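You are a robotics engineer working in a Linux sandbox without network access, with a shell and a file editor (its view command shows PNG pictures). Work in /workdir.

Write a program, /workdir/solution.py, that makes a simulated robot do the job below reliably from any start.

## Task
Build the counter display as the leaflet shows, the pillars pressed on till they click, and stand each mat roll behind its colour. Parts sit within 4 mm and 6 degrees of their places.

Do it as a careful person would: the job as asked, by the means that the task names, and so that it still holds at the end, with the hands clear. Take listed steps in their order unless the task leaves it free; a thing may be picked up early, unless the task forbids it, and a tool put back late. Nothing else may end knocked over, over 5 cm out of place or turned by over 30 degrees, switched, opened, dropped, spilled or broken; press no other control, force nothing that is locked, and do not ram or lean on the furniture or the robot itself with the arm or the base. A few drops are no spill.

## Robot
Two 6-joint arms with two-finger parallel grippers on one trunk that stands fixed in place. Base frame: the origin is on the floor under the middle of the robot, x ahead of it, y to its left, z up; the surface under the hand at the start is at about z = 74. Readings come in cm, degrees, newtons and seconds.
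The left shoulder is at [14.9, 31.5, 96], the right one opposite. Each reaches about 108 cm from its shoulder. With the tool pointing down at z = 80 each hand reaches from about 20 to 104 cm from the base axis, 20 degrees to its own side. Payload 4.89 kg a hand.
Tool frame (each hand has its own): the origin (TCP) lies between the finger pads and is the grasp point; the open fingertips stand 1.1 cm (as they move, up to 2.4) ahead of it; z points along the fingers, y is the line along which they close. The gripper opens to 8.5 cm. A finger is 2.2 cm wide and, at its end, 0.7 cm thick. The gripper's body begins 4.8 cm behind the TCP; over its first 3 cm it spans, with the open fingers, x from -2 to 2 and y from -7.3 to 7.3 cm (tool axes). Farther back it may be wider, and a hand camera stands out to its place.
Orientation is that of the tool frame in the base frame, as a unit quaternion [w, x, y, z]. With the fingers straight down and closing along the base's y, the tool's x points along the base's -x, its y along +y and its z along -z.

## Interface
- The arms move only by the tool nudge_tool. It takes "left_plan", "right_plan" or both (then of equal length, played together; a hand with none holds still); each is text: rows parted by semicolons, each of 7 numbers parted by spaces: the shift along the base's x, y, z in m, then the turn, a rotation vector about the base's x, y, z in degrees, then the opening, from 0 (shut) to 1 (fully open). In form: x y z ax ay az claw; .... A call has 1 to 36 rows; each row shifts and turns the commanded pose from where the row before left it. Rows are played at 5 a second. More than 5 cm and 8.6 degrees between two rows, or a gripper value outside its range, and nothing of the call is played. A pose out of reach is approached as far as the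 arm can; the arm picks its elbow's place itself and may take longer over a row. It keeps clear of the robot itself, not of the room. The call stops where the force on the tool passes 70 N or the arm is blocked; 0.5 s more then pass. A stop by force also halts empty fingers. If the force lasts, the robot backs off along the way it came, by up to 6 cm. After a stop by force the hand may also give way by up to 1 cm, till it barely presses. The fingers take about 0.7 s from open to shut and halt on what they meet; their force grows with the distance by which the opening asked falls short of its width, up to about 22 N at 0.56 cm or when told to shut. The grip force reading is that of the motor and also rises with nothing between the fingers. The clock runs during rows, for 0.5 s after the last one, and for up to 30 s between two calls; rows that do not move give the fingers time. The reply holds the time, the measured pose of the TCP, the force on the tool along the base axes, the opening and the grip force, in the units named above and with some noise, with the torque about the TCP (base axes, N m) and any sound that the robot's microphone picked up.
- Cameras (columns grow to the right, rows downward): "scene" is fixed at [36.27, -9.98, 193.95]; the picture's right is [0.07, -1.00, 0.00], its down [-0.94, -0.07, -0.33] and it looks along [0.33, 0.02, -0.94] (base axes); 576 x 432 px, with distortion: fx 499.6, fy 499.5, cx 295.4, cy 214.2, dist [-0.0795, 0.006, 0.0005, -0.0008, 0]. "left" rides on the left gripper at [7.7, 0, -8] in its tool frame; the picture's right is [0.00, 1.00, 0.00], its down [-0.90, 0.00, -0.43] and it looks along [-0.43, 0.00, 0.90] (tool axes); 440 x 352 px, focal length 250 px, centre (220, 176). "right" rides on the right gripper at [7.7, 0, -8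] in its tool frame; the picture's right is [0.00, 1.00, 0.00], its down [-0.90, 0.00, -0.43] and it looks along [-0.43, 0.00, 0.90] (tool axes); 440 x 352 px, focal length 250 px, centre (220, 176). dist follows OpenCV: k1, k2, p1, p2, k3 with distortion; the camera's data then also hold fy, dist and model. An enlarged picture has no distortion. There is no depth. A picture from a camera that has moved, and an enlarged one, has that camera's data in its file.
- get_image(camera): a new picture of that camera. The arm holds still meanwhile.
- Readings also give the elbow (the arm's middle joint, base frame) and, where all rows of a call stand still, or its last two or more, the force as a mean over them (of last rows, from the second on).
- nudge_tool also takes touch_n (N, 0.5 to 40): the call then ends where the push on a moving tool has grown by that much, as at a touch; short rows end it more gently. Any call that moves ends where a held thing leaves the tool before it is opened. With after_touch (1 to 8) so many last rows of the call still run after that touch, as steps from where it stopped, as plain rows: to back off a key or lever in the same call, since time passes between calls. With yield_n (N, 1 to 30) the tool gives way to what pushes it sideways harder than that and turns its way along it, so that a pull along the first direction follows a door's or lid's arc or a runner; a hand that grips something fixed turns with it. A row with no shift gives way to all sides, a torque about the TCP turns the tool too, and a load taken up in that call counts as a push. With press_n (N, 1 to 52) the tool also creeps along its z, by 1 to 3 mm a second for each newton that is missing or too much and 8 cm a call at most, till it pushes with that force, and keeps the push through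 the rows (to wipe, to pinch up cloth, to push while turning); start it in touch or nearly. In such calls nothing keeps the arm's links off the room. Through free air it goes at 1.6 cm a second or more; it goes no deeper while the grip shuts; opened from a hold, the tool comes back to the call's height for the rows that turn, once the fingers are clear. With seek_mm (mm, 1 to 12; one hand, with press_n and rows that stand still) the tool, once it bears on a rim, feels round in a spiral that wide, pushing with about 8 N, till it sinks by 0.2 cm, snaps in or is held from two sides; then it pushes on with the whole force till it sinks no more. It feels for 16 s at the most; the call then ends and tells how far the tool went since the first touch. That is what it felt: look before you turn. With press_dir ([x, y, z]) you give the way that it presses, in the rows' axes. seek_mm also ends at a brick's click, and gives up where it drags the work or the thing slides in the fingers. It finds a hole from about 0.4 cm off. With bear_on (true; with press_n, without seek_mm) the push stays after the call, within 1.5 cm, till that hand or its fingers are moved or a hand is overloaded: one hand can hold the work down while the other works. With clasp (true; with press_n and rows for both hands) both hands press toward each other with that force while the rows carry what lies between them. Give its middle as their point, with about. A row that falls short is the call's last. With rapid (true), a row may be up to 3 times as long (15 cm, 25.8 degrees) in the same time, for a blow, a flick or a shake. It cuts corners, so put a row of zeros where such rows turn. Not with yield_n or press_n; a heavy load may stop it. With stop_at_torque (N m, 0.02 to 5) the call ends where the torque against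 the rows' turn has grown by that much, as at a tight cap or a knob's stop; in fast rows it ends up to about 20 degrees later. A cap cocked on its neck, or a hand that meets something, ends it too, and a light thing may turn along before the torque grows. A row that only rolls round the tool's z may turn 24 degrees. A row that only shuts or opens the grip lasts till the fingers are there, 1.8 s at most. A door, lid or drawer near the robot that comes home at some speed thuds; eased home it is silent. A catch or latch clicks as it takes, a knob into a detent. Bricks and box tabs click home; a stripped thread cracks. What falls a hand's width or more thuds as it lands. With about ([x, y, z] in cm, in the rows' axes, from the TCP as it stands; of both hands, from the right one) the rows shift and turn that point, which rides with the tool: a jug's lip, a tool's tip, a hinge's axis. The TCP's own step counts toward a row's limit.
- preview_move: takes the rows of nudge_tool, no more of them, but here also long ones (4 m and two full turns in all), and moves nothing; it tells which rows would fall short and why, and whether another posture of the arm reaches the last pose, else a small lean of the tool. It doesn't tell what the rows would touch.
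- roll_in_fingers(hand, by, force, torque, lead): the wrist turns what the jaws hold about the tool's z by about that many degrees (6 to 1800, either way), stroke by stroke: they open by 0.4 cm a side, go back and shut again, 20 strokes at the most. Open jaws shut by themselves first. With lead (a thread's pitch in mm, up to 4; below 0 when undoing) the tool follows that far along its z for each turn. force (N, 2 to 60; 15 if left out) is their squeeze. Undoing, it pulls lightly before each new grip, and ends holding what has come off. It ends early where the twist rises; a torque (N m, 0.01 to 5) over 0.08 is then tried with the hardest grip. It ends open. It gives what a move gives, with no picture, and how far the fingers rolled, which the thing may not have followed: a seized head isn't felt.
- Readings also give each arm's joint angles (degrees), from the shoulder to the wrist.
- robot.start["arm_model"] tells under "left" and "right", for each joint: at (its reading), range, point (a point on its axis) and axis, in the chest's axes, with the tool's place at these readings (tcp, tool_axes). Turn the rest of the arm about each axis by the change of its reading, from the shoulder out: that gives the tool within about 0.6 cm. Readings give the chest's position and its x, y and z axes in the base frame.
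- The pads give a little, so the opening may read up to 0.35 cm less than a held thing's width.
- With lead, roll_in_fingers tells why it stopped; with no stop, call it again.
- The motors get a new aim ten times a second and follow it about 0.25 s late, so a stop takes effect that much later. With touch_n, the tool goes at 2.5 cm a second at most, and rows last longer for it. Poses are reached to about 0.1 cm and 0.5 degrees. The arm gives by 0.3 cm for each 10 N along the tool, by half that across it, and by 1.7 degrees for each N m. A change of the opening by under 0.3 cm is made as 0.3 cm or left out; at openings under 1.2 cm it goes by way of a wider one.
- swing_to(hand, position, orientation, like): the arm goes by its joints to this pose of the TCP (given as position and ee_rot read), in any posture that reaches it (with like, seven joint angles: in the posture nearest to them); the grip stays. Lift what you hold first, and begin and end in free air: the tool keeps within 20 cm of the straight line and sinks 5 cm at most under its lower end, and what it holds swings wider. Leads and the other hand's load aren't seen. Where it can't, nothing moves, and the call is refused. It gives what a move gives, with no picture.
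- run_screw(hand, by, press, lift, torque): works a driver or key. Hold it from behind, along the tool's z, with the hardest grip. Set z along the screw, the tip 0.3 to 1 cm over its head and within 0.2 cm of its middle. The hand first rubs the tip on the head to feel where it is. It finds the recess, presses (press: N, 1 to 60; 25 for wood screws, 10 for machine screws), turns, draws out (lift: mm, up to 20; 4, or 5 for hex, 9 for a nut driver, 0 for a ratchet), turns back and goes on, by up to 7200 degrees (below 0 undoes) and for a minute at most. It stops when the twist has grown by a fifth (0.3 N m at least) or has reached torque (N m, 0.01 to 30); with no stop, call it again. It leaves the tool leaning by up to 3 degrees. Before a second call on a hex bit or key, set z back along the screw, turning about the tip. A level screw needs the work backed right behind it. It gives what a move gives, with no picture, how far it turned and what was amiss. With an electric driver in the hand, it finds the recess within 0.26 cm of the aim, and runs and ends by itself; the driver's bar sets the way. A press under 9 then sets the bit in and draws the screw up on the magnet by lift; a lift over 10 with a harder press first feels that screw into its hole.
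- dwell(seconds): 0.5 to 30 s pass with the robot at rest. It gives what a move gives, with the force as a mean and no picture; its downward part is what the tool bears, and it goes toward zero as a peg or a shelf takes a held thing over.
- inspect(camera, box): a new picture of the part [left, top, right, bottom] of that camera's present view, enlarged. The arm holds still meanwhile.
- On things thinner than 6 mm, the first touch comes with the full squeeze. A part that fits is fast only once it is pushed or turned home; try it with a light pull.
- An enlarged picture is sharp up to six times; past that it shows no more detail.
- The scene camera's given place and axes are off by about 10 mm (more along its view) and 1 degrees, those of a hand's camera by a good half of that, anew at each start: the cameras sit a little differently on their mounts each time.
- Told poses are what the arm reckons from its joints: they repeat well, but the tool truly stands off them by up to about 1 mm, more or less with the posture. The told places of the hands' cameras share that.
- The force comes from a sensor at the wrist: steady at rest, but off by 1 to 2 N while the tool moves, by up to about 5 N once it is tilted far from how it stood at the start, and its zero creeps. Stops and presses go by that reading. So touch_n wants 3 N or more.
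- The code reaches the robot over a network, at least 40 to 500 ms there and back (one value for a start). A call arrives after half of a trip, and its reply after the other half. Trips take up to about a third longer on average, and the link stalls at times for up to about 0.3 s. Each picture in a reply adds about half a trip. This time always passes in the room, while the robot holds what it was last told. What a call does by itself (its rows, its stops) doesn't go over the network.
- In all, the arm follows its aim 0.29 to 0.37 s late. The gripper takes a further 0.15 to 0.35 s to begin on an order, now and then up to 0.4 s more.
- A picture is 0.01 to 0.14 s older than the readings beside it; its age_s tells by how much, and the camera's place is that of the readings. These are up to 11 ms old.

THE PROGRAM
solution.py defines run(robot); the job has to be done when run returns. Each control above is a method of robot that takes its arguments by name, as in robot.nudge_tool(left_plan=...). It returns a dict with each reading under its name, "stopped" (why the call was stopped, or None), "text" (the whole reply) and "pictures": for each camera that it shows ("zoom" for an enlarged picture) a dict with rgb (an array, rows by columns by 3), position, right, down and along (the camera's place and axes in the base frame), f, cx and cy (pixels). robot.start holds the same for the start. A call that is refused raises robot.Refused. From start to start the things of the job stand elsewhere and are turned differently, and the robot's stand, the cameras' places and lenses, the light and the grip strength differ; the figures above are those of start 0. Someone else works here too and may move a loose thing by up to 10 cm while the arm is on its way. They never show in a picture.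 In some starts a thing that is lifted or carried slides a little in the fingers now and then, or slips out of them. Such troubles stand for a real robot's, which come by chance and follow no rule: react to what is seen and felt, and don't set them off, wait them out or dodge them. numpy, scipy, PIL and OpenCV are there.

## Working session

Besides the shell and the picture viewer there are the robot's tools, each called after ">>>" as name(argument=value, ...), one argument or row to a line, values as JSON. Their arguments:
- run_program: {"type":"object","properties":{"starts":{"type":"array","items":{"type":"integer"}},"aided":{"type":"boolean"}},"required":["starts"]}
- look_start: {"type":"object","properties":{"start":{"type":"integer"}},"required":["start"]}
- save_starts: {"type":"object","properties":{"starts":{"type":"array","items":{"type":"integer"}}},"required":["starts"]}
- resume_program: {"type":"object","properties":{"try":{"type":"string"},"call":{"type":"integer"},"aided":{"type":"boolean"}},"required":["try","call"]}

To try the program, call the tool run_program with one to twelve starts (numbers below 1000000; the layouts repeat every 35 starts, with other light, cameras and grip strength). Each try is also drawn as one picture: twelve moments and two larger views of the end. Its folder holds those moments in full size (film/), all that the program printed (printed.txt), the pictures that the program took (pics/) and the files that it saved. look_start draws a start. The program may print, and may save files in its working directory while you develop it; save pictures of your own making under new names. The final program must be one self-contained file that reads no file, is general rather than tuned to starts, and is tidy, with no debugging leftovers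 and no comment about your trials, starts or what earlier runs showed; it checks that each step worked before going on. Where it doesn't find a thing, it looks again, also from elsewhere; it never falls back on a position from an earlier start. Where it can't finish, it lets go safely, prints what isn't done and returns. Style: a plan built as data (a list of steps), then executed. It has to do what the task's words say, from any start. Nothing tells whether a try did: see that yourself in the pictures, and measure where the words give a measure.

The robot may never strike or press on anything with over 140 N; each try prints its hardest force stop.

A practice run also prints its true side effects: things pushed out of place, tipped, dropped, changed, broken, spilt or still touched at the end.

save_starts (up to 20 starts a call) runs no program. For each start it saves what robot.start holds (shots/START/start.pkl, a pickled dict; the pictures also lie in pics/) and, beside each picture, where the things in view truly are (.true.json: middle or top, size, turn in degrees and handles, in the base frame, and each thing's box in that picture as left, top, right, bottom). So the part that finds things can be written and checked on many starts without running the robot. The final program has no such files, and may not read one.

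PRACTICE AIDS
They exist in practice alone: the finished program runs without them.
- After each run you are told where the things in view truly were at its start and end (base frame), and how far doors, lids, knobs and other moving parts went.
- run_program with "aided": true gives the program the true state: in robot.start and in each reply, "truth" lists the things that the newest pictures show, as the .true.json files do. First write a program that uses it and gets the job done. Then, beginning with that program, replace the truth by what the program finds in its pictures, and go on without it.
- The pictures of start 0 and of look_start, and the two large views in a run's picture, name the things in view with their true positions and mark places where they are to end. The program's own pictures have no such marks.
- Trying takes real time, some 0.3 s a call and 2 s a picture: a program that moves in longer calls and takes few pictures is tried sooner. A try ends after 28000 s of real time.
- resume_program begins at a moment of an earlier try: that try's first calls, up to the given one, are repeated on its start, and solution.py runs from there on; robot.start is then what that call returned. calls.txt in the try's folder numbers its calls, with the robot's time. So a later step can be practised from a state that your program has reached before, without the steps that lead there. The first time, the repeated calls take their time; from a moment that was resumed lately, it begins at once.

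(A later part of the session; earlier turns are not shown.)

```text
left err [0.   0.02 0.05] [0.11 0.   0.11] dq [-0.   0.   0.  -0.1  0.   0.1  0.1]
right err [ 0.01  0.   -0.04] [ 0.12 -0.04 -0.11] dq [-0.   0.   0.   0.   0.1 -0.1 -0. ]
right err [ 0.   -0.06  0.1 ] [-0.   -0.16  0.16] dq [-0.1 -0.   0.  -0.  -0.1  0.  -0.2]
right err [-0.08  0.02 -0.03] [-0.16 -0.16 -0.08] dq [ 0.1 -0.1  0.   0.3  0.2  0.3  0.2]
right err [ 0.01 -0.   -0.01] [0.18 0.19 0.21] dq [-0.2  0.   0.   0.  -0.2 -0.4 -0.2]
right err [ 0.02  0.03 -0.01] [ 0.35 -0.06 -0.15] dq [-0.1  0.   0.   0.1  0.2 -0.3  0.2]
right err [-0.01  0.02 -0.02] [-0.19 -0.25 -0.19] dq [ 0.2 -0.   0.   0.1  0.3  0.3  0.2]
right err [-0.07 -0.01 -0.04] [0.03 0.09 0.11] dq [-0.  -0.   0.   0.2 -0.  -0.1 -0.1]
right err [0.02 0.01 0.  ] [ 0.23 -0.23  0.11] dq [-0.1 -0.1  0.   0.2  0.2 -0.2 -0.3]
right err [0.03 0.02 0.03] [0.   0.11 0.23] dq [ 0.1  0.1  0.  -0.1 -0.2  0.1 -0.1]
left err [-0.05 -0.06 -0.01] [ 0.01 -0.04 -0.34] dq [ 0.1 -0.1  0.   0.1  0.1 -0.  -0.4]
left err [ 0.02  0.1  -0.01] [0.16 0.   0.16] dq [-0.1  0.1  0.  -0.   0.   0.1  0.2]
left err [-0.05 -0.08  0.  ] [0.   0.   0.08] dq [ 0.   0.   0.  -0.  -0.   0.   0.1]
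left err [ 0.06  0.02 -0.02] [-0.05  0.09 -0.21] dq [-0.1  0.1  0.  -0.1 -0.1 -0.2 -0.3]
left err [-0.01  0.04  0.04] [ 0.25  0.   -0.11] dq [ 0.   0.   0.  -0.1 -0.2  0.2 -0.1]
left err [-0.03 -0.02 -0.01] [-0.02 -0.2   0.17] dq [0.1 0.  0.  0.2 0.4 0.1 0.1]
left err [-0.01 -0.01  0.  ] [-0.15  0.19 -0.01] dq [-0.1  0.   0.  -0.1 -0.2 -0.2  0. ]
left err [ 0.03 -0.05  0.04] [-0.11  0.11 -0.23] dq [ 0.   0.1  0.  -0.1 -0.2 -0.1 -0.2]

start 6: the program ran to its end; ended at 69 s after 32 calls; force stops 0; side effects: none; picture: runs/008_start6/film.png
truly, at the start (base frame, cm): display base middle [77.9, -10.8, 75.5], turned -168.0 degrees; mat roll middle [78.0, 11.0, 82.1], turned 35.0 degrees; mat roll middle [70.3, 8.2, 82.1], turned 85.0 degrees; header card middle [93.6, 23.4, 83.1], turned -101.0 degrees; mat roll middle [75.1, 18.7, 82.1], turned -115.0 degrees; mat roll middle [75.6, 5.8, 82.1], turned 135.0 degrees; hole deck middle [81.7, -45.1, 75.3], turned -74.0 degrees; mat roll middle [80.4, 16.3, 82.1], turned -65.0 degrees; mat roll middle [72.7, 13.4, 82.1], turned -15.0 degrees; pillar middle [62.5, -26.0, 77.5], turned -106.0 degrees; pillar middle [79.1, -25.0, 77.5], turned -78.0 degrees; pillar middle [74.7, -26.6, 77.5], turned -94.0 degrees; pillar middle [62.2, -32.1, 77.5], turned -124.0 degrees; roll holder middle [75.4, 12.2, 75.6], turned -115.0 degrees; card holder middle [93.6, 23.4, 75.7], turned -101.0 degrees
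truly, at the end (base frame, cm): display base middle [77.9, -10.8, 75.5], turned -168.0 degrees; mat roll middle [78.0, 11.0, 82.1], turned 35.0 degrees; mat roll middle [70.3, 8.2, 82.1], turned 85.0 degrees; header card middle [93.6, 23.4, 83.1], turned -101.0 degrees; mat roll middle [75.1, 18.7, 82.1], turned -115.0 degrees; mat roll middle [75.6, 5.8, 82.1], turned 135.0 degrees; hole deck middle [81.7, -45.1, 75.3], turned -74.0 degrees; mat roll middle [80.4, 16.3, 82.1], turned -65.0 degrees; mat roll middle [72.7, 13.4, 82.1], turned -15.0 degrees; pillar middle [62.5, -26.0, 77.5], turned -106.0 degrees; pillar middle [79.1, -25.0, 77.5], turned -78.0 degrees; pillar middle [74.7, -26.6, 77.5], turned -94.0 degrees; pillar middle [62.2, -32.1, 77.5], turned -124.0 degrees
left err [0.   0.01 0.  ] [ 0.11 -0.11 -0.11] dq [-0.  -0.1  0.   0.1  0.1  0.  -0. ]
right err [-0.02  0.02 -0.01] [-0.11  0.19 -0.12] dq [ 0.1  0.   0.  -0.1 -0.2  0.1  0.2]
right err [ 0.01 -0.04  0.  ] [ 0.16 -0.    0.  ] dq [-0.1  0.1  0.  -0.  -0.1 -0.1 -0.1]
right err [ 0.06  0.1  -0.01] [-0.24 -0.08  0.32] dq [ 0.1  0.1  0.  -0.2 -0.1  0.2 -0.2]
right err [-0.09 -0.08  0.05] [0.11 0.13 0.03] dq [-0.1 -0.2  0.   0.1 -0.2 -0.3  0. ]
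right err [-0.01 -0.01 -0.05] [ 0.19 -0.17 -0.07] dq [ 0.  -0.1  0.   0.2  0.3 -0.1  0. ]
right err [0.07 0.03 0.05] [-0.08 -0.13 -0.07] dq [ 0.1  0.   0.  -0.1  0.1  0.2  0.1]
right err [-0.06  0.   -0.01] [-0.02 -0.25  0.13] dq [-0.  -0.1  0.   0.3  0.5  0.  -0.1]
right err [ 0.01  0.03 -0.03] [ 0.    0.   -0.23] dq [ 0.   0.1  0.  -0.   0.   0.   0.1]
right err [-0.01  0.01  0.  ] [ 0.11 -0.11 -0.11] dq [-0.   0.   0.   0.   0.  -0.1  0.1]
left err [ 0.   -0.06  0.  ] [0.1  0.3  0.35] dq [ 0.2  0.2  0.  -0.3 -0.3  0.2  0.4]
left err [0.01 0.02 0.01] [-0.16  0.32 -0.16] dq [-0.1  0.3  0.  -0.4 -0.5 -0.1 -0.3]
left err [-0.04  0.04 -0.03] [ 0.24  0.08 -0.32] dq [ 0.   0.1  0.  -0.1 -0.2  0.2 -0.2]
left err [ 0.01 -0.06  0.01] [-0.02  0.17  0.45] dq [ 0.   0.1  0.  -0.2 -0.2  0.1  0.5]
left err [0.03 0.02 0.01] [ 0.16  0.14 -0.17] dq [-0.   0.   0.  -0.3 -0.3 -0.  -0.2]
left err [-0.03  0.    0.02] [0.21 0.09 0.32] dq [ 0.1  0.   0.  -0.2 -0.4  0.3  0.3]
left err [0.01 0.01 0.03] [-0.2  -0.2  -0.08] dq [-0.1 -0.1  0.   0.2  0.5 -0.3 -0.1]
left err [-0.01 -0.05 -0.02] [-0.23 -0.23 -0.11] dq [-0.1 -0.1  0.   0.3  0.3 -0.2 -0.2]

start 9: the program ran to its end; ended at 66 s after 32 calls; force stops 0; side effects: none; picture: runs/008_start9/film.png
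truly, at the start (base frame, cm): display base middle [91.1, 15.3, 75.5], turned -2.0 degrees; mat roll middle [89.9, 42.2, 82.1], turned 71.0 degrees; mat roll middle [85.3, 35.4, 82.1], turned 121.0 degrees; header card middle [103.1, 37.5, 83.1], turned -91.0 degrees; mat roll middle [83.1, 46.8, 82.1], turned -79.0 degrees; mat roll middle [91.0, 36.5, 82.1], turned 171.0 degrees; hole deck middle [93.8, -13.7, 75.3], turned 112.0 degrees; mat roll middle [88.8, 47.9, 82.1], turned -29.0 degrees; mat roll middle [84.2, 41.1, 82.1], turned 21.0 degrees; pillar middle [76.8, -0.3, 75.0], turned -152.0 degrees; pillar middle [77.7, -10.6, 77.5], turned -127.0 degrees; pillar middle [77.2, -14.8, 77.5], turned -77.0 degrees; pillar middle [78.6, -25.3, 77.5], turned -66.0 degrees
truly, at the end (base frame, cm): display base middle [91.1, 15.3, 75.5], turned -2.0 degrees; mat roll middle [89.9, 42.2, 82.1], turned 71.0 degrees; mat roll middle [85.3, 35.4, 82.1], turned 121.0 degrees; header card middle [103.1, 37.5, 83.1], turned -91.0 degrees; mat roll middle [83.1, 46.8, 82.1], turned -79.0 degrees; mat roll middle [91.0, 36.5, 82.1], turned 171.0 degrees; hole deck middle [93.8, -13.7, 75.3], turned 112.0 degrees; mat roll middle [88.8, 47.9, 82.1], turned -29.0 degrees; mat roll middle [84.2, 41.1, 82.1], turned 21.0 degrees; pillar middle [76.8, -0.3, 75.0], turned -152.0 degrees; pillar middle [77.7, -10.6, 77.5], turned -127.0 degrees; pillar middle [77.2, -14.8, 77.5], turned -77.0 degrees; pillar middle [78.6, -25.3, 77.5], turned -66.0 degrees
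left err [-0.02  0.01  0.05] [-0.11  0.    0.  ] dq [-0.  -0.1  0.  -0.1 -0.1 -0.1 -0. ]
right err [ 0.02 -0.02  0.01] [ 0.22 -0.16  0.12] dq [-0.1 -0.1  0.   0.1  0.1 -0.1 -0.2]
right err [-0.02 -0.06 -0.04] [-0.08 -0.08  0.16] dq [-0.1 -0.1  0.   0.3  0.2  0.1 -0.1]
right err [0.03 0.1  0.  ] [-0.16  0.32 -0.16] dq [ 0.1  0.4  0.  -0.8 -0.7  0.1  0.2]
right err [-0.02  0.03  0.01] [ 0.1  -0.01 -0.24] dq [-0.  -0.1  0.   0.1  0.2 -0.   0.2]
right err [ 0.   -0.07  0.08] [-0.03  0.19  0.07] dq [-0.1  0.1  0.  -0.3 -0.5 -0.2 -0.2]
right err [-0.01  0.04  0.  ] [-0.08 -0.07  0.06] dq [ 0.1  0.1  0.  -0.1 -0.1  0.1  0.1]
right err [-0.03  0.    0.03] [-0.03 -0.24  0.14] dq [-0.  -0.2  0.   0.3  0.3  0.  -0.2]
right err [-0.03 -0.01 -0.05] [ 0.11 -0.34 -0.34] dq [-0.1 -0.2  0.   0.4  0.5 -0.1  0.3]
right err [0.02 0.04 0.01] [0.11 0.   0.23] dq [ 0.1  0.   0.   0.  -0.1 -0.1 -0.1]
left err [ 0.02  0.02 -0.01] [0.23 0.07 0.01] dq [ 0.1  0.1  0.  -0.1 -0.1  0.3  0.1]
left err [-0.05  0.   -0.06] [-0.    0.16 -0.16] dq [ 0.   0.1  0.  -0.  -0.2  0.  -0.1]
left err [-0.02  0.03  0.05] [-0.   -0.16  0.08] dq [ 0.  -0.2  0.   0.4  0.4  0.1  0.1]
left err [ 0.07  0.02 -0.02] [-0.29 -0.33  0.21] dq [-0.1 -0.   0.   0.1  0.6 -0.1  0.2]
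left err [-0.05  0.04  0.03] [-0.21  0.21 -0.21] dq [-0.1 -0.   0.  -0.1 -0.4 -0.3 -0.4]
left err [-0.04 -0.07 -0.03] [0.16 0.07 0.18] dq [ 0.2  0.   0.  -0.2 -0.2  0.3  0.3]
left err [0.08 0.04 0.  ] [ 0.11 -0.23 -0.07] dq [ 0.   0.   0.  -0.   0.3  0.1 -0.2]
left err [-0.02 -0.03  0.08] [ 0.11  0.   -0.11] dq [ 0.  -0.   0.  -0.1 -0.2  0.1 -0.1]

start 10: the program ran to its end; ended at 67 s after 32 calls; force stops 0; side effects: none; picture: runs/008_start10/film.png
truly, at the start (base frame, cm): display base middle [85.3, -6.1, 75.5], turned 5.0 degrees; mat roll middle [77.6, 28.5, 82.1], turned 74.0 degrees; mat roll middle [73.4, 21.5, 82.1], turned 124.0 degrees; header card middle [92.9, 32.9, 83.1], turned -119.0 degrees; mat roll middle [70.5, 32.8, 82.1], turned -76.0 degrees; mat roll middle [79.0, 22.9, 82.1], turned 174.0 degrees; hole deck middle [84.9, -34.7, 75.3], turned 62.0 degrees; mat roll middle [76.2, 34.2, 82.1], turned -26.0 degrees; mat roll middle [71.9, 27.1, 82.1], turned 24.0 degrees; pillar middle [66.7, -14.5, 75.0], turned -165.0 degrees; pillar middle [61.3, -19.5, 77.5], turned -73.0 degrees; pillar middle [67.9, -26.1, 75.0], turned 134.0 degrees; pillar middle [61.6, -28.4, 77.5], turned -84.0 degrees
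truly, at the end (base frame, cm): display base middle [85.3, -6.1, 75.5], turned 5.0 degrees; mat roll middle [77.6, 28.5, 82.1], turned 74.0 degrees; mat roll middle [73.4, 21.5, 82.1], turned 124.0 degrees; header card middle [92.9, 32.9, 83.1], turned -119.0 degrees; mat roll middle [70.5, 32.8, 82.1], turned -76.0 degrees; mat roll middle [79.0, 22.9, 82.1], turned 174.0 degrees; hole deck middle [84.9, -34.7, 75.3], turned 62.0 degrees; mat roll middle [76.2, 34.2, 82.1], turned -26.0 degrees; mat roll middle [71.9, 27.1, 82.1], turned 24.0 degrees; pillar middle [66.7, -14.5, 75.0], turned -165.0 degrees; pillar middle [61.3, -19.5, 77.5], turned -73.0 degrees; pillar middle [67.9, -26.1, 75.0], turned 134.0 degrees; pillar middle [61.6, -28.4, 77.5], turned -84.0 degrees; roll holder middle [74.8, 27.8, 75.6], turned -76.0 degrees
left err [ 0.03 -0.02  0.02] [0.   0.11 0.11] dq [ 0.1  0.1  0.  -0.1 -0.2  0.1  0.2]
right err [ 0.   -0.02 -0.03] [-0.22 -0.04 -0.12] dq [0.1 0.  0.  0.  0.1 0.3 0.2]
right err [-0.06 -0.05  0.02] [0.   0.49 0.16] dq [-0.1  0.2  0.  -0.4 -0.7  0.  -0.3]
right err [ 0.05  0.05 -0.02] [-0.08  0.24 -0.16] dq [ 0.   0.4  0.  -0.7 -0.6  0.   0.2]
right err [-0.   -0.03  0.03] [-0.03 -0.09  0.09] dq [-0.  -0.   0.  -0.   0.  -0.  -0.1]
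right err [ 0.02  0.07 -0.04] [-0.26  0.17 -0.08] dq [ 0.1  0.2  0.  -0.3 -0.4  0.3  0.3]
right err [-0.01 -0.02  0.06] [0.08 0.09 0.24] dq [-0.1 -0.   0.  -0.1 -0.3 -0.2 -0.2]
right err [ 0.    0.01 -0.05] [-0.13  0.16 -0.16] dq [ 0.1  0.   0.  -0.  -0.1  0.2  0.1]
right err [-0.02 -0.01  0.04] [-0.34  0.   -0.23] dq [ 0.1  0.1  0.  -0.1 -0.1  0.3  0.2]
right err [0.07 0.03 0.01] [ 0.34  0.34 -0.11] dq [ 0.1  0.3  0.  -0.4 -0.5 -0.1  0.1]
left err [-0.03  0.    0.01] [ 0.12 -0.16 -0.11] dq [ 0.1 -0.1  0.   0.1  0.2  0.2 -0. ]
left err [ 0.1   0.   -0.06] [-0.24  0.08 -0.16] dq [-0.1  0.2  0.  -0.3 -0.3 -0.1 -0.2]
left err [-0.09  0.01  0.03] [-0.24 -0.08  0.32] dq [ 0.  -0.3  0.   0.6  0.4 -0.1  0.2]
left err [ 0.03 -0.01 -0.01] [ 0.16 -0.24  0.14] dq [0.1 0.  0.  0.  0.1 0.3 0. ]
left err [-0.07  0.05  0.06] [-0.17 -0.23 -0.02] dq [-0.  -0.3  0.   0.5  0.6 -0.1  0. ]
left err [ 0.02  0.03 -0.01] [-0.09 -0.35 -0.04] dq [ 0.  -0.1  0.   0.3  0.6  0.  -0.1]
left err [ 0.03 -0.02  0.01] [-0.18  0.22 -0.05] dq [-0.1  0.1  0.  -0.  -0.  -0.3  0.1]
left err [-0.02  0.01  0.  ] [-0.23  0.11  0.11] dq [-0.2 -0.   0.  -0.  -0.1 -0.2 -0.1]

start 11: the program ran to its end; ended at 69 s after 32 calls; force stops 0; side effects: none; picture: runs/008_start11/film.png
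truly, at the start (base frame, cm): display base middle [86.7, -0.5, 75.5], turned 1.0 degrees; mat roll middle [82.2, 23.8, 82.1], turned 61.0 degrees; mat roll middle [76.6, 17.8, 82.1], turned 111.0 degrees; header card middle [102.0, 29.6, 83.1], turned -103.0 degrees; mat roll middle [76.3, 29.4, 82.1], turned -89.0 degrees; mat roll middle [82.4, 18.0, 82.1], turned 161.0 degrees; hole deck middle [94.9, -28.9, 75.3], turned 108.0 degrees; mat roll middle [82.1, 29.6, 82.1], turned -39.0 degrees; mat roll middle [76.4, 23.6, 82.1], turned 11.0 degrees; pillar middle [78.4, -15.6, 75.0], turned -178.0 degrees; pillar middle [78.5, -20.9, 77.5], turned -81.0 degrees; pillar middle [75.3, -29.5, 77.5], turned -82.0 degrees; pillar middle [76.7, -35.0, 75.0], turned -158.0 degrees
truly, at the end (base frame, cm): display base middle [86.7, -0.5, 75.5], turned 1.0 degrees; mat roll middle [82.2, 23.8, 82.1], turned 61.0 degrees; mat roll middle [76.6, 17.8, 82.1], turned 111.0 degrees; header card middle [102.0, 29.6, 83.1], turned -103.0 degrees; mat roll middle [76.3, 29.4, 82.1], turned -89.0 degrees; mat roll middle [82.4, 18.0, 82.1], turned 161.0 degrees; hole deck middle [94.9, -28.9, 75.3], turned 108.0 degrees; mat roll middle [82.1, 29.6, 82.1], turned -39.0 degrees; mat roll middle [76.4, 23.6, 82.1], turned 11.0 degrees; pillar middle [78.4, -15.6, 75.0], turned -178.0 degrees; pillar middle [78.5, -20.9, 77.5], turned -81.0 degrees; pillar middle [75.3, -29.5, 77.5], turned -82.0 degrees; pillar middle [76.7, -35.0, 75.0], turned -158.0 degrees; roll holder middle [79.3, 23.7, 75.6], turned -89.0 degrees
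left err [0.05 0.   0.04] [-0.11  0.11 -0.11] dq [ 0.1  0.1  0.  -0.2 -0.3  0.  -0. ]
right err [ 0.   -0.02 -0.03] [ 0.   -0.04 -0.11] dq [-0.  -0.1  0.   0.1  0.2  0.1  0.1]
right err [-0.01  0.   -0.01] [-0.16  0.    0.  ] dq [ 0.  -0.   0.   0.2  0.1  0.2  0. ]
right err [-0.05  0.01  0.03] [-0.24  0.08 -0.16] dq [ 0.1  0.1  0.  -0.2 -0.3  0.2  0.2]
right err [ 0.02 -0.04  0.  ] [-0.08  0.02  0.41] dq [-0.  -0.   0.  -0.1 -0.1 -0.2 -0.5]
right err [0.01 0.02 0.01] [ 0.    0.12 -0.03] dq [-0.   0.1  0.  -0.1 -0.1  0.1  0.2]
right err [-0.03  0.01 -0.01] [-0.03  0.17  0.06] dq [ 0.   0.   0.  -0.1 -0.2 -0.  -0. ]
right err [ 0.05  0.06 -0.02] [-0.13 -0.09  0.15] dq [ 0.   0.1  0.  -0.1  0.1  0.1 -0.1]
right err [-0.07 -0.03  0.03] [ 0.    0.   -0.34] dq [-0.1 -0.1  0.   0.1  0.   0.   0.3]
right err [-0.02 -0.03  0.  ] [0.   0.11 0.23] dq [-0.   0.   0.  -0.1 -0.1  0.  -0.2]
left err [-0.01 -0.07 -0.02] [ 0.21 -0.16  0.35] dq [0.2 0.  0.  0.1 0.2 0.3 0.5]
left err [-0.08  0.06 -0.02] [-0.    0.16 -0.32] dq [-0.1 -0.   0.   0.1 -0.1  0.  -0.4]
left err [-0.01 -0.03  0.07] [ 0.08 -0.08  0.16] dq [ 0.1  0.   0.  -0.  -0.   0.1  0.3]
left err [ 0.03  0.   -0.02] [0.15 0.06 0.21] dq [ 0.   0.   0.  -0.1 -0.2  0.2  0.2]
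left err [-0.01 -0.03 -0.04] [ 0.15 -0.19 -0.1 ] dq [ 0.1 -0.   0.   0.1  0.3  0.2 -0.1]
left err [0.04 0.04 0.05] [ 0.03 -0.06 -0.12] dq [-0.  -0.   0.  -0.1 -0.1 -0.  -0.2]
left err [-0.02  0.05  0.  ] [ 0.03 -0.04 -0.05] dq [-0.  -0.   0.   0.   0.   0.  -0.1]
left err [-0.02 -0.06  0.01] [0.   0.   0.34] dq [ 0.  -0.   0.  -0.   0.   0.   0.5]

start 14: the program ran to its end; ended at 62 s after 32 calls; force stops 0; side effects: none; picture: runs/008_start14/film.png
truly, at the start (base frame, cm): display base middle [88.9, -9.0, 75.5], turned -18.0 degrees; mat roll middle [81.0, 21.5, 82.1], turned 81.0 degrees; mat roll middle [77.6, 14.0, 82.1], turned 131.0 degrees; header card middle [96.9, 13.7, 83.1], turned -84.0 degrees; mat roll middle [73.5, 24.9, 82.1], turned -69.0 degrees; mat roll middle [83.0, 16.1, 82.1], turned -179.0 degrees; hole deck middle [90.8, -38.5, 75.3], turned 60.0 degrees; mat roll middle [79.0, 26.9, 82.1], turned -19.0 degrees; mat roll middle [75.6, 19.5, 82.1], turned 31.0 degrees; pillar middle [69.4, -14.7, 75.0], turned -126.0 degrees; pillar middle [73.0, -32.6, 77.5], turned -122.0 degrees; pillar middle [72.4, -24.4, 77.5], turned -118.0 degrees; pillar middle [68.2, -42.8, 75.0], turned 1.0 degrees
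truly, at the end (base frame, cm): display base middle [88.9, -9.0, 75.5], turned -18.0 degrees; mat roll middle [81.0, 21.5, 82.1], turned 81.0 degrees; mat roll middle [77.6, 14.0, 82.1], turned 131.0 degrees; header card middle [96.9, 13.7, 83.1], turned -84.0 degrees; mat roll middle [73.5, 24.9, 82.1], turned -69.0 degrees; mat roll middle [83.0, 16.1, 82.1], turned -179.0 degrees; hole deck middle [90.8, -38.5, 75.3], turned 60.0 degrees; mat roll middle [79.0, 26.9, 82.1], turned -19.0 degrees; mat roll middle [75.6, 19.5, 82.1], turned 31.0 degrees; pillar middle [69.4, -14.7, 75.0], turned -126.0 degrees; pillar middle [73.0, -32.6, 77.5], turned -122.0 degrees; pillar middle [72.4, -24.4, 77.5], turned -118.0 degrees; pillar middle [68.2, -42.8, 75.0], turned 1.0 degrees; roll holder middle [78.3, 20.5, 75.6], turned -69.0 degrees
left err [-0.01  0.01 -0.01] [ 0.23  0.   -0.23] dq [ 0.2  0.   0.   0.   0.1  0.2 -0. ]
right err [ 0.02  0.02 -0.02] [-0.11  0.19 -0.12] dq [ 0.1  0.1  0.  -0.1 -0.1  0.1  0.2]
right err [-0.07 -0.03  0.  ] [0.32 0.16 0.32] dq [-0.2 -0.   0.  -0.  -0.3 -0.2 -0.4]
right err [-0.03 -0.01 -0.01] [ 0.32  0.16 -0.32] dq [-0.1  0.   0.  -0.  -0.1 -0.4  0.2]
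right err [0.1  0.01 0.06] [-0.19 -0.06  0.09] dq [ 0.1  0.1  0.  -0.2 -0.1  0.2 -0.1]
right err [-0.07 -0.02 -0.06] [ 0.05 -0.03  0.12] dq [-0.1 -0.1  0.   0.3  0.3 -0.  -0.1]
right err [0.02 0.   0.01] [ 0.31  0.1  -0.08] dq [-0.1 -0.1  0.   0.  -0.  -0.2  0.1]
right err [ 0.    0.   -0.02] [ 0.05 -0.03  0.03] dq [ 0.   0.   0.   0.   0.1 -0.  -0.1]
right err [-0.07  0.05  0.03] [ 0.34  0.11 -0.34] dq [-0.1 -0.   0.  -0.  -0.2 -0.3  0.1]
right err [ 0.02 -0.02 -0.02] [-0.11  0.11  0.34] dq [ 0.2  0.1  0.  -0.1  0.   0.2 -0.1]
left err [-0.04 -0.1   0.  ] [-0.24 -0.04  0.33] dq [ 0.1 -0.1  0.   0.   0.1 -0.1  0.3]
left err [0.01 0.08 0.01] [-0.    0.16 -0.16] dq [-0.1  0.1  0.  -0.2 -0.2  0.  -0.3]
left err [-0.03 -0.02 -0.04] [-0.32  0.32  0.16] dq [-0.1  0.1  0.  -0.1 -0.3 -0.3  0. ]
left err [ 0.03 -0.04  0.  ] [ 0.03  0.09 -0.14] dq [-0.   0.1  0.  -0.4 -0.4 -0.1 -0.1]
left err [-0.05  0.01  0.04] [-0.04 -0.27  0.25] dq [ 0.  -0.1  0.   0.3  0.4  0.1  0.2]
left err [0.05 0.04 0.  ] [-0.16 -0.27 -0.48] dq [-0.1 -0.1  0.   0.4  0.5 -0.3 -0.5]
left err [0.01 0.01 0.  ] [-0.18  0.22  0.31] dq [-0.  -0.   0.  -0.2 -0.4 -0.   0.3]
left err [-0.07  0.07  0.05] [-0.23 -0.23 -0.11] dq [-0.2 -0.2  0.   0.2  0.1 -0.2 -0.3]

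start 17: the program ran to its end; ended at 71 s after 32 calls; force stops 0; side effects: none; picture: runs/008_start17/film.png
truly, at the start (base frame, cm): display base middle [82.0, 0.0, 75.5], turned -90.0 degrees; mat roll middle [85.9, 28.3, 82.1], turned 78.0 degrees; mat roll middle [82.1, 21.0, 82.1], turned 128.0 degrees; header card middle [106.9, 27.5, 83.1], turned -84.0 degrees; mat roll middle [78.6, 32.1, 82.1], turned -72.0 degrees; mat roll middle [87.7, 22.8, 82.1], turned 178.0 degrees; hole deck middle [87.9, -30.6, 75.3], turned -106.0 degrees; mat roll middle [84.1, 33.8, 82.1], turned -22.0 degrees; mat roll middle [80.4, 26.5, 82.1], turned 28.0 degrees; pillar middle [69.7, -5.8, 75.0], turned 129.0 degrees; pillar middle [72.1, -16.5, 75.0], turned -152.0 degrees; pillar middle [71.9, -28.2, 75.0], turned -175.0 degrees; pillar middle [69.7, -34.0, 77.5], turned -81.0 degrees
truly, at the end (base frame, cm): display base middle [82.0, 0.0, 75.5], turned -90.0 degrees; mat roll middle [85.9, 28.3, 82.1], turned 78.0 degrees; mat roll middle [82.1, 21.0, 82.1], turned 128.0 degrees; header card middle [106.9, 27.5, 83.1], turned -84.0 degrees; mat roll middle [78.6, 32.1, 82.1], turned -72.0 degrees; mat roll middle [87.7, 22.8, 82.1], turned 178.0 degrees; hole deck middle [87.9, -30.6, 75.3], turned -106.0 degrees; mat roll middle [84.1, 33.8, 82.1], turned -22.0 degrees; mat roll middle [80.4, 26.5, 82.1], turned 28.0 degrees; pillar middle [69.7, -5.8, 75.0], turned 129.0 degrees; pillar middle [72.1, -16.5, 75.0], turned -152.0 degrees; pillar middle [71.9, -28.2, 75.0], turned -175.0 degrees; pillar middle [69.7, -34.0, 77.5], turned -81.0 degrees
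left err [-0.02 -0.01  0.02] [0. 0. 0.] dq [0.1 0.  0.  0.  0.  0.  0.1]
right err [ 0.   -0.02 -0.01] [-0.11  0.19 -0.  ] dq [-0.   0.1  0.  -0.2 -0.2  0.1 -0. ]
right err [ 0.   -0.01 -0.01] [ 0.24  0.24 -0.08] dq [-0.1  0.2  0.  -0.2 -0.4 -0.1  0. ]
right err [-0.02 -0.01  0.  ] [-0.08  0.08 -0.  ] dq [ 0.   0.1  0.  -0.2 -0.2  0.1  0. ]
right err [-0.03  0.06  0.02] [0.03 0.08 0.19] dq [ 0.  -0.   0.  -0.1 -0.1 -0.1 -0.2]
right err [0.03 0.   0.09] [-0.15  0.15 -0.1 ] dq [ 0.1  0.   0.  -0.3 -0.5  0.2  0.2]
right err [ 0.02 -0.01 -0.05] [0.16 0.12 0.06] dq [-0.   0.   0.  -0.1 -0.1 -0.1  0. ]
right err [-0.    0.01  0.05] [-0.08  0.08 -0.12] dq [ 0.  -0.   0.  -0.2 -0.3  0.1  0. ]
right err [-0.01  0.04 -0.01] [0.11 0.11 0.23] dq [ 0.   0.1  0.  -0.  -0.2 -0.1 -0.3]
right err [-0.05 -0.07  0.  ] [-0.11 -0.11 -0.23] dq [-0.1 -0.1  0.   0.1  0.1  0.   0.1]
left err [ 0.02 -0.03 -0.05] [ 0.23  0.07 -0.1 ] dq [ 0.2  0.1  0.  -0.1 -0.1  0.2 -0. ]
left err [ 0.    0.08 -0.01] [-0.    0.16  0.16] dq [-0.1  0.1  0.  -0.2 -0.3  0.   0.1]
left err [-0.04 -0.11  0.02] [-0.   -0.16 -0.16] dq [ 0.1 -0.1  0.   0.2  0.3  0.   0. ]
left err [-0.04 -0.    0.03] [ 0.13 -0.12 -0.08] dq [ 0.1 -0.1  0.   0.1  0.2  0.2 -0.1]
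left err [ 0.06  0.07 -0.  ] [ 0.05 -0.18  0.23] dq [0.  0.  0.  0.2 0.3 0.2 0.3]
left err [-0.06 -0.02 -0.1 ] [-0.07  0.11  0.06] dq [ 0.  -0.   0.   0.1  0.1 -0.   0.1]
left err [-0.   -0.01  0.07] [ 0.43 -0.11  0.04] dq [ 0.2 -0.1  0.  -0.2 -0.1  0.4 -0. ]
left err [ 0.01 -0.02  0.  ] [-0.23  0.    0.23] dq [-0.1 -0.   0.  -0.   0.  -0.2  0.1]

start 18: the program ran to its end; ended at 64 s after 32 calls; force stops 0; side effects: none; picture: runs/008_start18/film.png
truly, at the start (base frame, cm): display base middle [87.5, -4.7, 75.5], turned 84.0 degrees; mat roll middle [83.2, 23.2, 82.1], turned 30.0 degrees; mat roll middle [75.3, 21.1, 82.1], turned 80.0 degrees; header card middle [104.0, 26.7, 83.1], turned -84.0 degrees; mat roll middle [81.1, 31.1, 82.1], turned -120.0 degrees; mat roll middle [80.3, 18.2, 82.1], turned 130.0 degrees; hole deck middle [96.2, -39.1, 75.3], turned -108.0 degrees; mat roll middle [86.1, 28.2, 82.1], turned -70.0 degrees; mat roll middle [78.2, 26.1, 82.1], turned -20.0 degrees; pillar middle [82.8, -20.6, 77.5], turned -105.0 degrees; pillar middle [72.5, -23.8, 77.5], turned -97.0 degrees; pillar middle [78.4, -32.8, 77.5], turned -83.0 degrees; pillar middle [73.2, -39.3, 77.5], turned -116.0 degrees
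truly, at the end (base frame, cm): display base middle [87.5, -4.7, 75.5], turned 84.0 degrees; mat roll middle [83.2, 23.2, 82.1], turned 30.0 degrees; mat roll middle [75.3, 21.1, 82.1], turned 80.0 degrees; header card middle [104.0, 26.7, 83.1], turned -84.0 degrees; mat roll middle [81.1, 31.1, 82.1], turned -120.0 degrees; mat roll middle [80.3, 18.2, 82.1], turned 130.0 degrees; hole deck middle [96.2, -39.1, 75.3], turned -108.0 degrees; mat roll middle [86.1, 28.2, 82.1], turned -70.0 degrees; mat roll middle [78.2, 26.1, 82.1], turned -20.0 degrees; pillar middle [82.8, -20.6, 77.5], turned -105.0 degrees; pillar middle [72.5, -23.8, 77.5], turned -97.0 degrees; pillar middle [78.4, -32.8, 77.5], turned -83.0 degrees; pillar middle [73.2, -39.3, 77.5], turned -116.0 degrees; roll holder middle [80.7, 24.7, 75.6], turned -120.0 degrees
left err [-0.01 -0.04  0.02] [ 0.11 -0.11 -0.11] dq [ 0.1 -0.1  0.   0.   0.1  0.  -0. ]
right err [-0.03 -0.02 -0.05] [-0.22  0.3  -0.12] dq [ 0.1  0.1  0.  -0.2 -0.3  0.2  0.2]
right err [ 0.05 -0.07 -0.03] [0.41 0.08 0.32] dq [-0.2  0.2  0.  -0.2 -0.3 -0.4 -0.5]
right err [-0.03  0.16  0.04] [-0.08 -0.24 -0.32] dq [0.1 0.  0.  0.1 0.2 0.1 0.5]
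right err [ 0.06 -0.11 -0.02] [ 0.05  0.26 -0.11] dq [-0.2  0.1  0.  -0.2 -0.4 -0.2 -0.1]
right err [-0.03  0.07  0.05] [-0.13  0.19  0.3 ] dq [-0.   0.1  0.  -0.3 -0.5 -0.1 -0.3]
right err [-0.05 -0.02  0.  ] [0.17 0.02 0.02] dq [-0.  -0.1  0.   0.2  0.1 -0.1 -0.1]
right err [-0.01  0.01  0.03] [-0.16 -0.25  0.15] dq [ 0.1  0.   0.   0.1  0.1  0.1 -0.1]
right err [0.01 0.   0.02] [-0.11 -0.11 -0.23] dq [ 0.  -0.   0.   0.1  0.1  0.1  0.2]
right err [-0.01 -0.03 -0.06] [ 0.   -0.23 -0.23] dq [-0.  -0.1  0.   0.1  0.2 -0.1  0.1]
left err [ 0.    0.04 -0.06] [-0.13  0.3   0.34] dq [-0.1  0.1  0.  -0.2 -0.4 -0.1  0.3]
left err [0.04 0.04 0.  ] [-0.    0.16 -0.32] dq [-0.1  0.2  0.  -0.3 -0.4  0.  -0.3]
left err [-0.05 -0.04 -0.01] [0.16 0.16 0.16] dq [ 0.1  0.1  0.  -0.3 -0.3  0.1  0.3]
left err [0.05 0.01 0.1 ] [-0.05  0.06  0.17] dq [ 0.   0.   0.  -0.2 -0.3 -0.   0.1]
left err [-0.03  0.01 -0.  ] [-0.11 -0.08 -0.01] dq [ 0.  -0.   0.   0.1  0.2  0.1  0.1]
left err [-0.   -0.01 -0.03] [-0.09  0.16 -0.16] dq [-0.1  0.   0.  -0.1 -0.1 -0.2 -0.1]
left err [-0.01  0.03  0.02] [ 0.14  0.05 -0.11] dq [-0.  -0.   0.  -0.1 -0.3  0.  -0.1]
left err [-0.02 -0.05  0.01] [-0.11 -0.11  0.  ] dq [ 0.  -0.   0.   0.1  0.1 -0.1 -0.1]

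start 22: the program ran to its end; ended at 65 s after 32 calls; force stops 0; side effects: none; picture: runs/008_start22/film.png
truly, at the start (base frame, cm): display base middle [80.7, 3.2, 75.5], turned 79.0 degrees; mat roll middle [70.6, 29.3, 82.1], turned 64.0 degrees; mat roll middle [65.2, 23.2, 82.1], turned 114.0 degrees; header card middle [98.0, 34.7, 83.1], turned -63.0 degrees; mat roll middle [64.4, 34.7, 82.1], turned -86.0 degrees; mat roll middle [71.0, 23.5, 82.1], turned 164.0 degrees; hole deck middle [82.4, -28.2, 75.3], turned -96.0 degrees; mat roll middle [70.2, 35.1, 82.1], turned -36.0 degrees; mat roll middle [64.8, 28.9, 82.1], turned 14.0 degrees; pillar middle [65.7, -4.2, 75.0], turned 155.0 degrees; pillar middle [63.4, -12.9, 77.5], turned -118.0 degrees; pillar middle [68.1, -16.7, 77.5], turned -104.0 degrees; pillar middle [69.9, -22.3, 77.5], turned -114.0 degrees; roll holder middle [67.7, 29.1, 75.6], turned -86.0 degrees
truly, at the end (base frame, cm): display base middle [80.7, 3.2, 75.5], turned 79.0 degrees; mat roll middle [70.6, 29.3, 82.1], turned 64.0 degrees; mat roll middle [65.2, 23.2, 82.1], turned 114.0 degrees; header card middle [98.0, 34.7, 83.1], turned -63.0 degrees; mat roll middle [64.4, 34.7, 82.1], turned -86.0 degrees; mat roll middle [71.0, 23.5, 82.1], turned 164.0 degrees; hole deck middle [82.4, -28.2, 75.3], turned -96.0 degrees; mat roll middle [70.2, 35.1, 82.1], turned -36.0 degrees; mat roll middle [64.8, 28.9, 82.1], turned 14.0 degrees; pillar middle [65.7, -4.2, 75.0], turned 155.0 degrees; pillar middle [63.4, -12.9, 77.5], turned -118.0 degrees; pillar middle [68.1, -16.7, 77.5], turned -104.0 degrees; pillar middle [69.9, -22.3, 77.5], turned -114.0 degrees; roll holder middle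 [67.7, 29.1, 75.6], turned -86.0 degrees
left err [-0.02 -0.02 -0.05] [ 0.   -0.11  0.  ] dq [-0.  -0.1  0.   0.1  0.1 -0.1 -0. ]
right err [0.   0.02 0.01] [ 0.   -0.04  0.  ] dq [ 0.1  0.   0.   0.  -0.   0.1  0.1]
right err [ 0.04 -0.02 -0.01] [ 0.08 -0.08  0.  ] dq [-0.1 -0.   0.  -0.   0.  -0.1 -0.1]
right err [-0.03  0.04 -0.01] [ 0.16 -0.32  0.08] dq [ 0.  -0.3  0.   0.6  0.6  0.  -0.1]
right err [-0.03 -0.04  0.  ] [-0.38  0.02  0.11] dq [ 0.  -0.   0.  -0.2 -0.3  0.3 -0.1]
right err [ 0.01 -0.05  0.02] [ 0.06  0.36 -0.28] dq [-0.   0.   0.  -0.3 -0.5 -0.   0.3]
right err [-0.05 -0.02  0.  ] [ 0.02 -0.31  0.37] dq [ 0.  -0.1  0.   0.3  0.5  0.  -0.3]
right err [ 0.07  0.05 -0.03] [-0.18 -0.06 -0.28] dq [ 0.1  0.1  0.  -0.2 -0.   0.3  0.2]
right err [-0.08 -0.07  0.07] [ 0.   -0.34  0.  ] dq [-0.1 -0.2  0.   0.3  0.2  0.  -0.1]
right err [ 0.06 -0.01 -0.01] [-0.46  0.34  0.11] dq [ 0.4  0.2  0.  -0.2  0.   0.4  0.3]
left err [ 0.02 -0.03  0.01] [0.   0.07 0.  ] dq [ 0.1  0.1  0.  -0.2 -0.2 -0.   0.1]
left err [ 0.03  0.06 -0.01] [ 0.08  0.08 -0.16] dq [ 0.   0.2  0.  -0.2 -0.3  0.1 -0.1]
left err [-0.07 -0.04  0.04] [0.   0.16 0.16] dq [ 0.   0.   0.  -0.  -0.1  0.   0.2]
left err [0.02 0.   0.01] [0.12 0.07 0.04] dq [-0.   0.   0.  -0.1 -0.2  0.2 -0. ]
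left err [0.04 0.05 0.06] [ 0.24 -0.07 -0.05] dq [ 0.1  0.   0.  -0.2 -0.2  0.1 -0.1]
left err [-0.07 -0.03  0.04] [ 0.11 -0.31  0.12] dq [ 0.2 -0.1  0.   0.2  0.3  0.3  0.3]
left err [ 0.06  0.   -0.05] [-0.22  0.09 -0.18] dq [-0.1  0.   0.  -0.   0.  -0.3 -0.1]
left err [-0.02 -0.03  0.  ] [-0.23 -0.11  0.23] dq [-0.1 -0.1  0.   0.2  0.1 -0.2  0.1]
```

```bash
cd /workdir; ls runs
```

```text
002_start14
004_start0
005_start0
006_start21
007_start8
008_start1
008_start10
008_start11
008_start14
008_start17
008_start18
008_start2
008_start22
008_start3
008_start5
008_start6
008_start9
```

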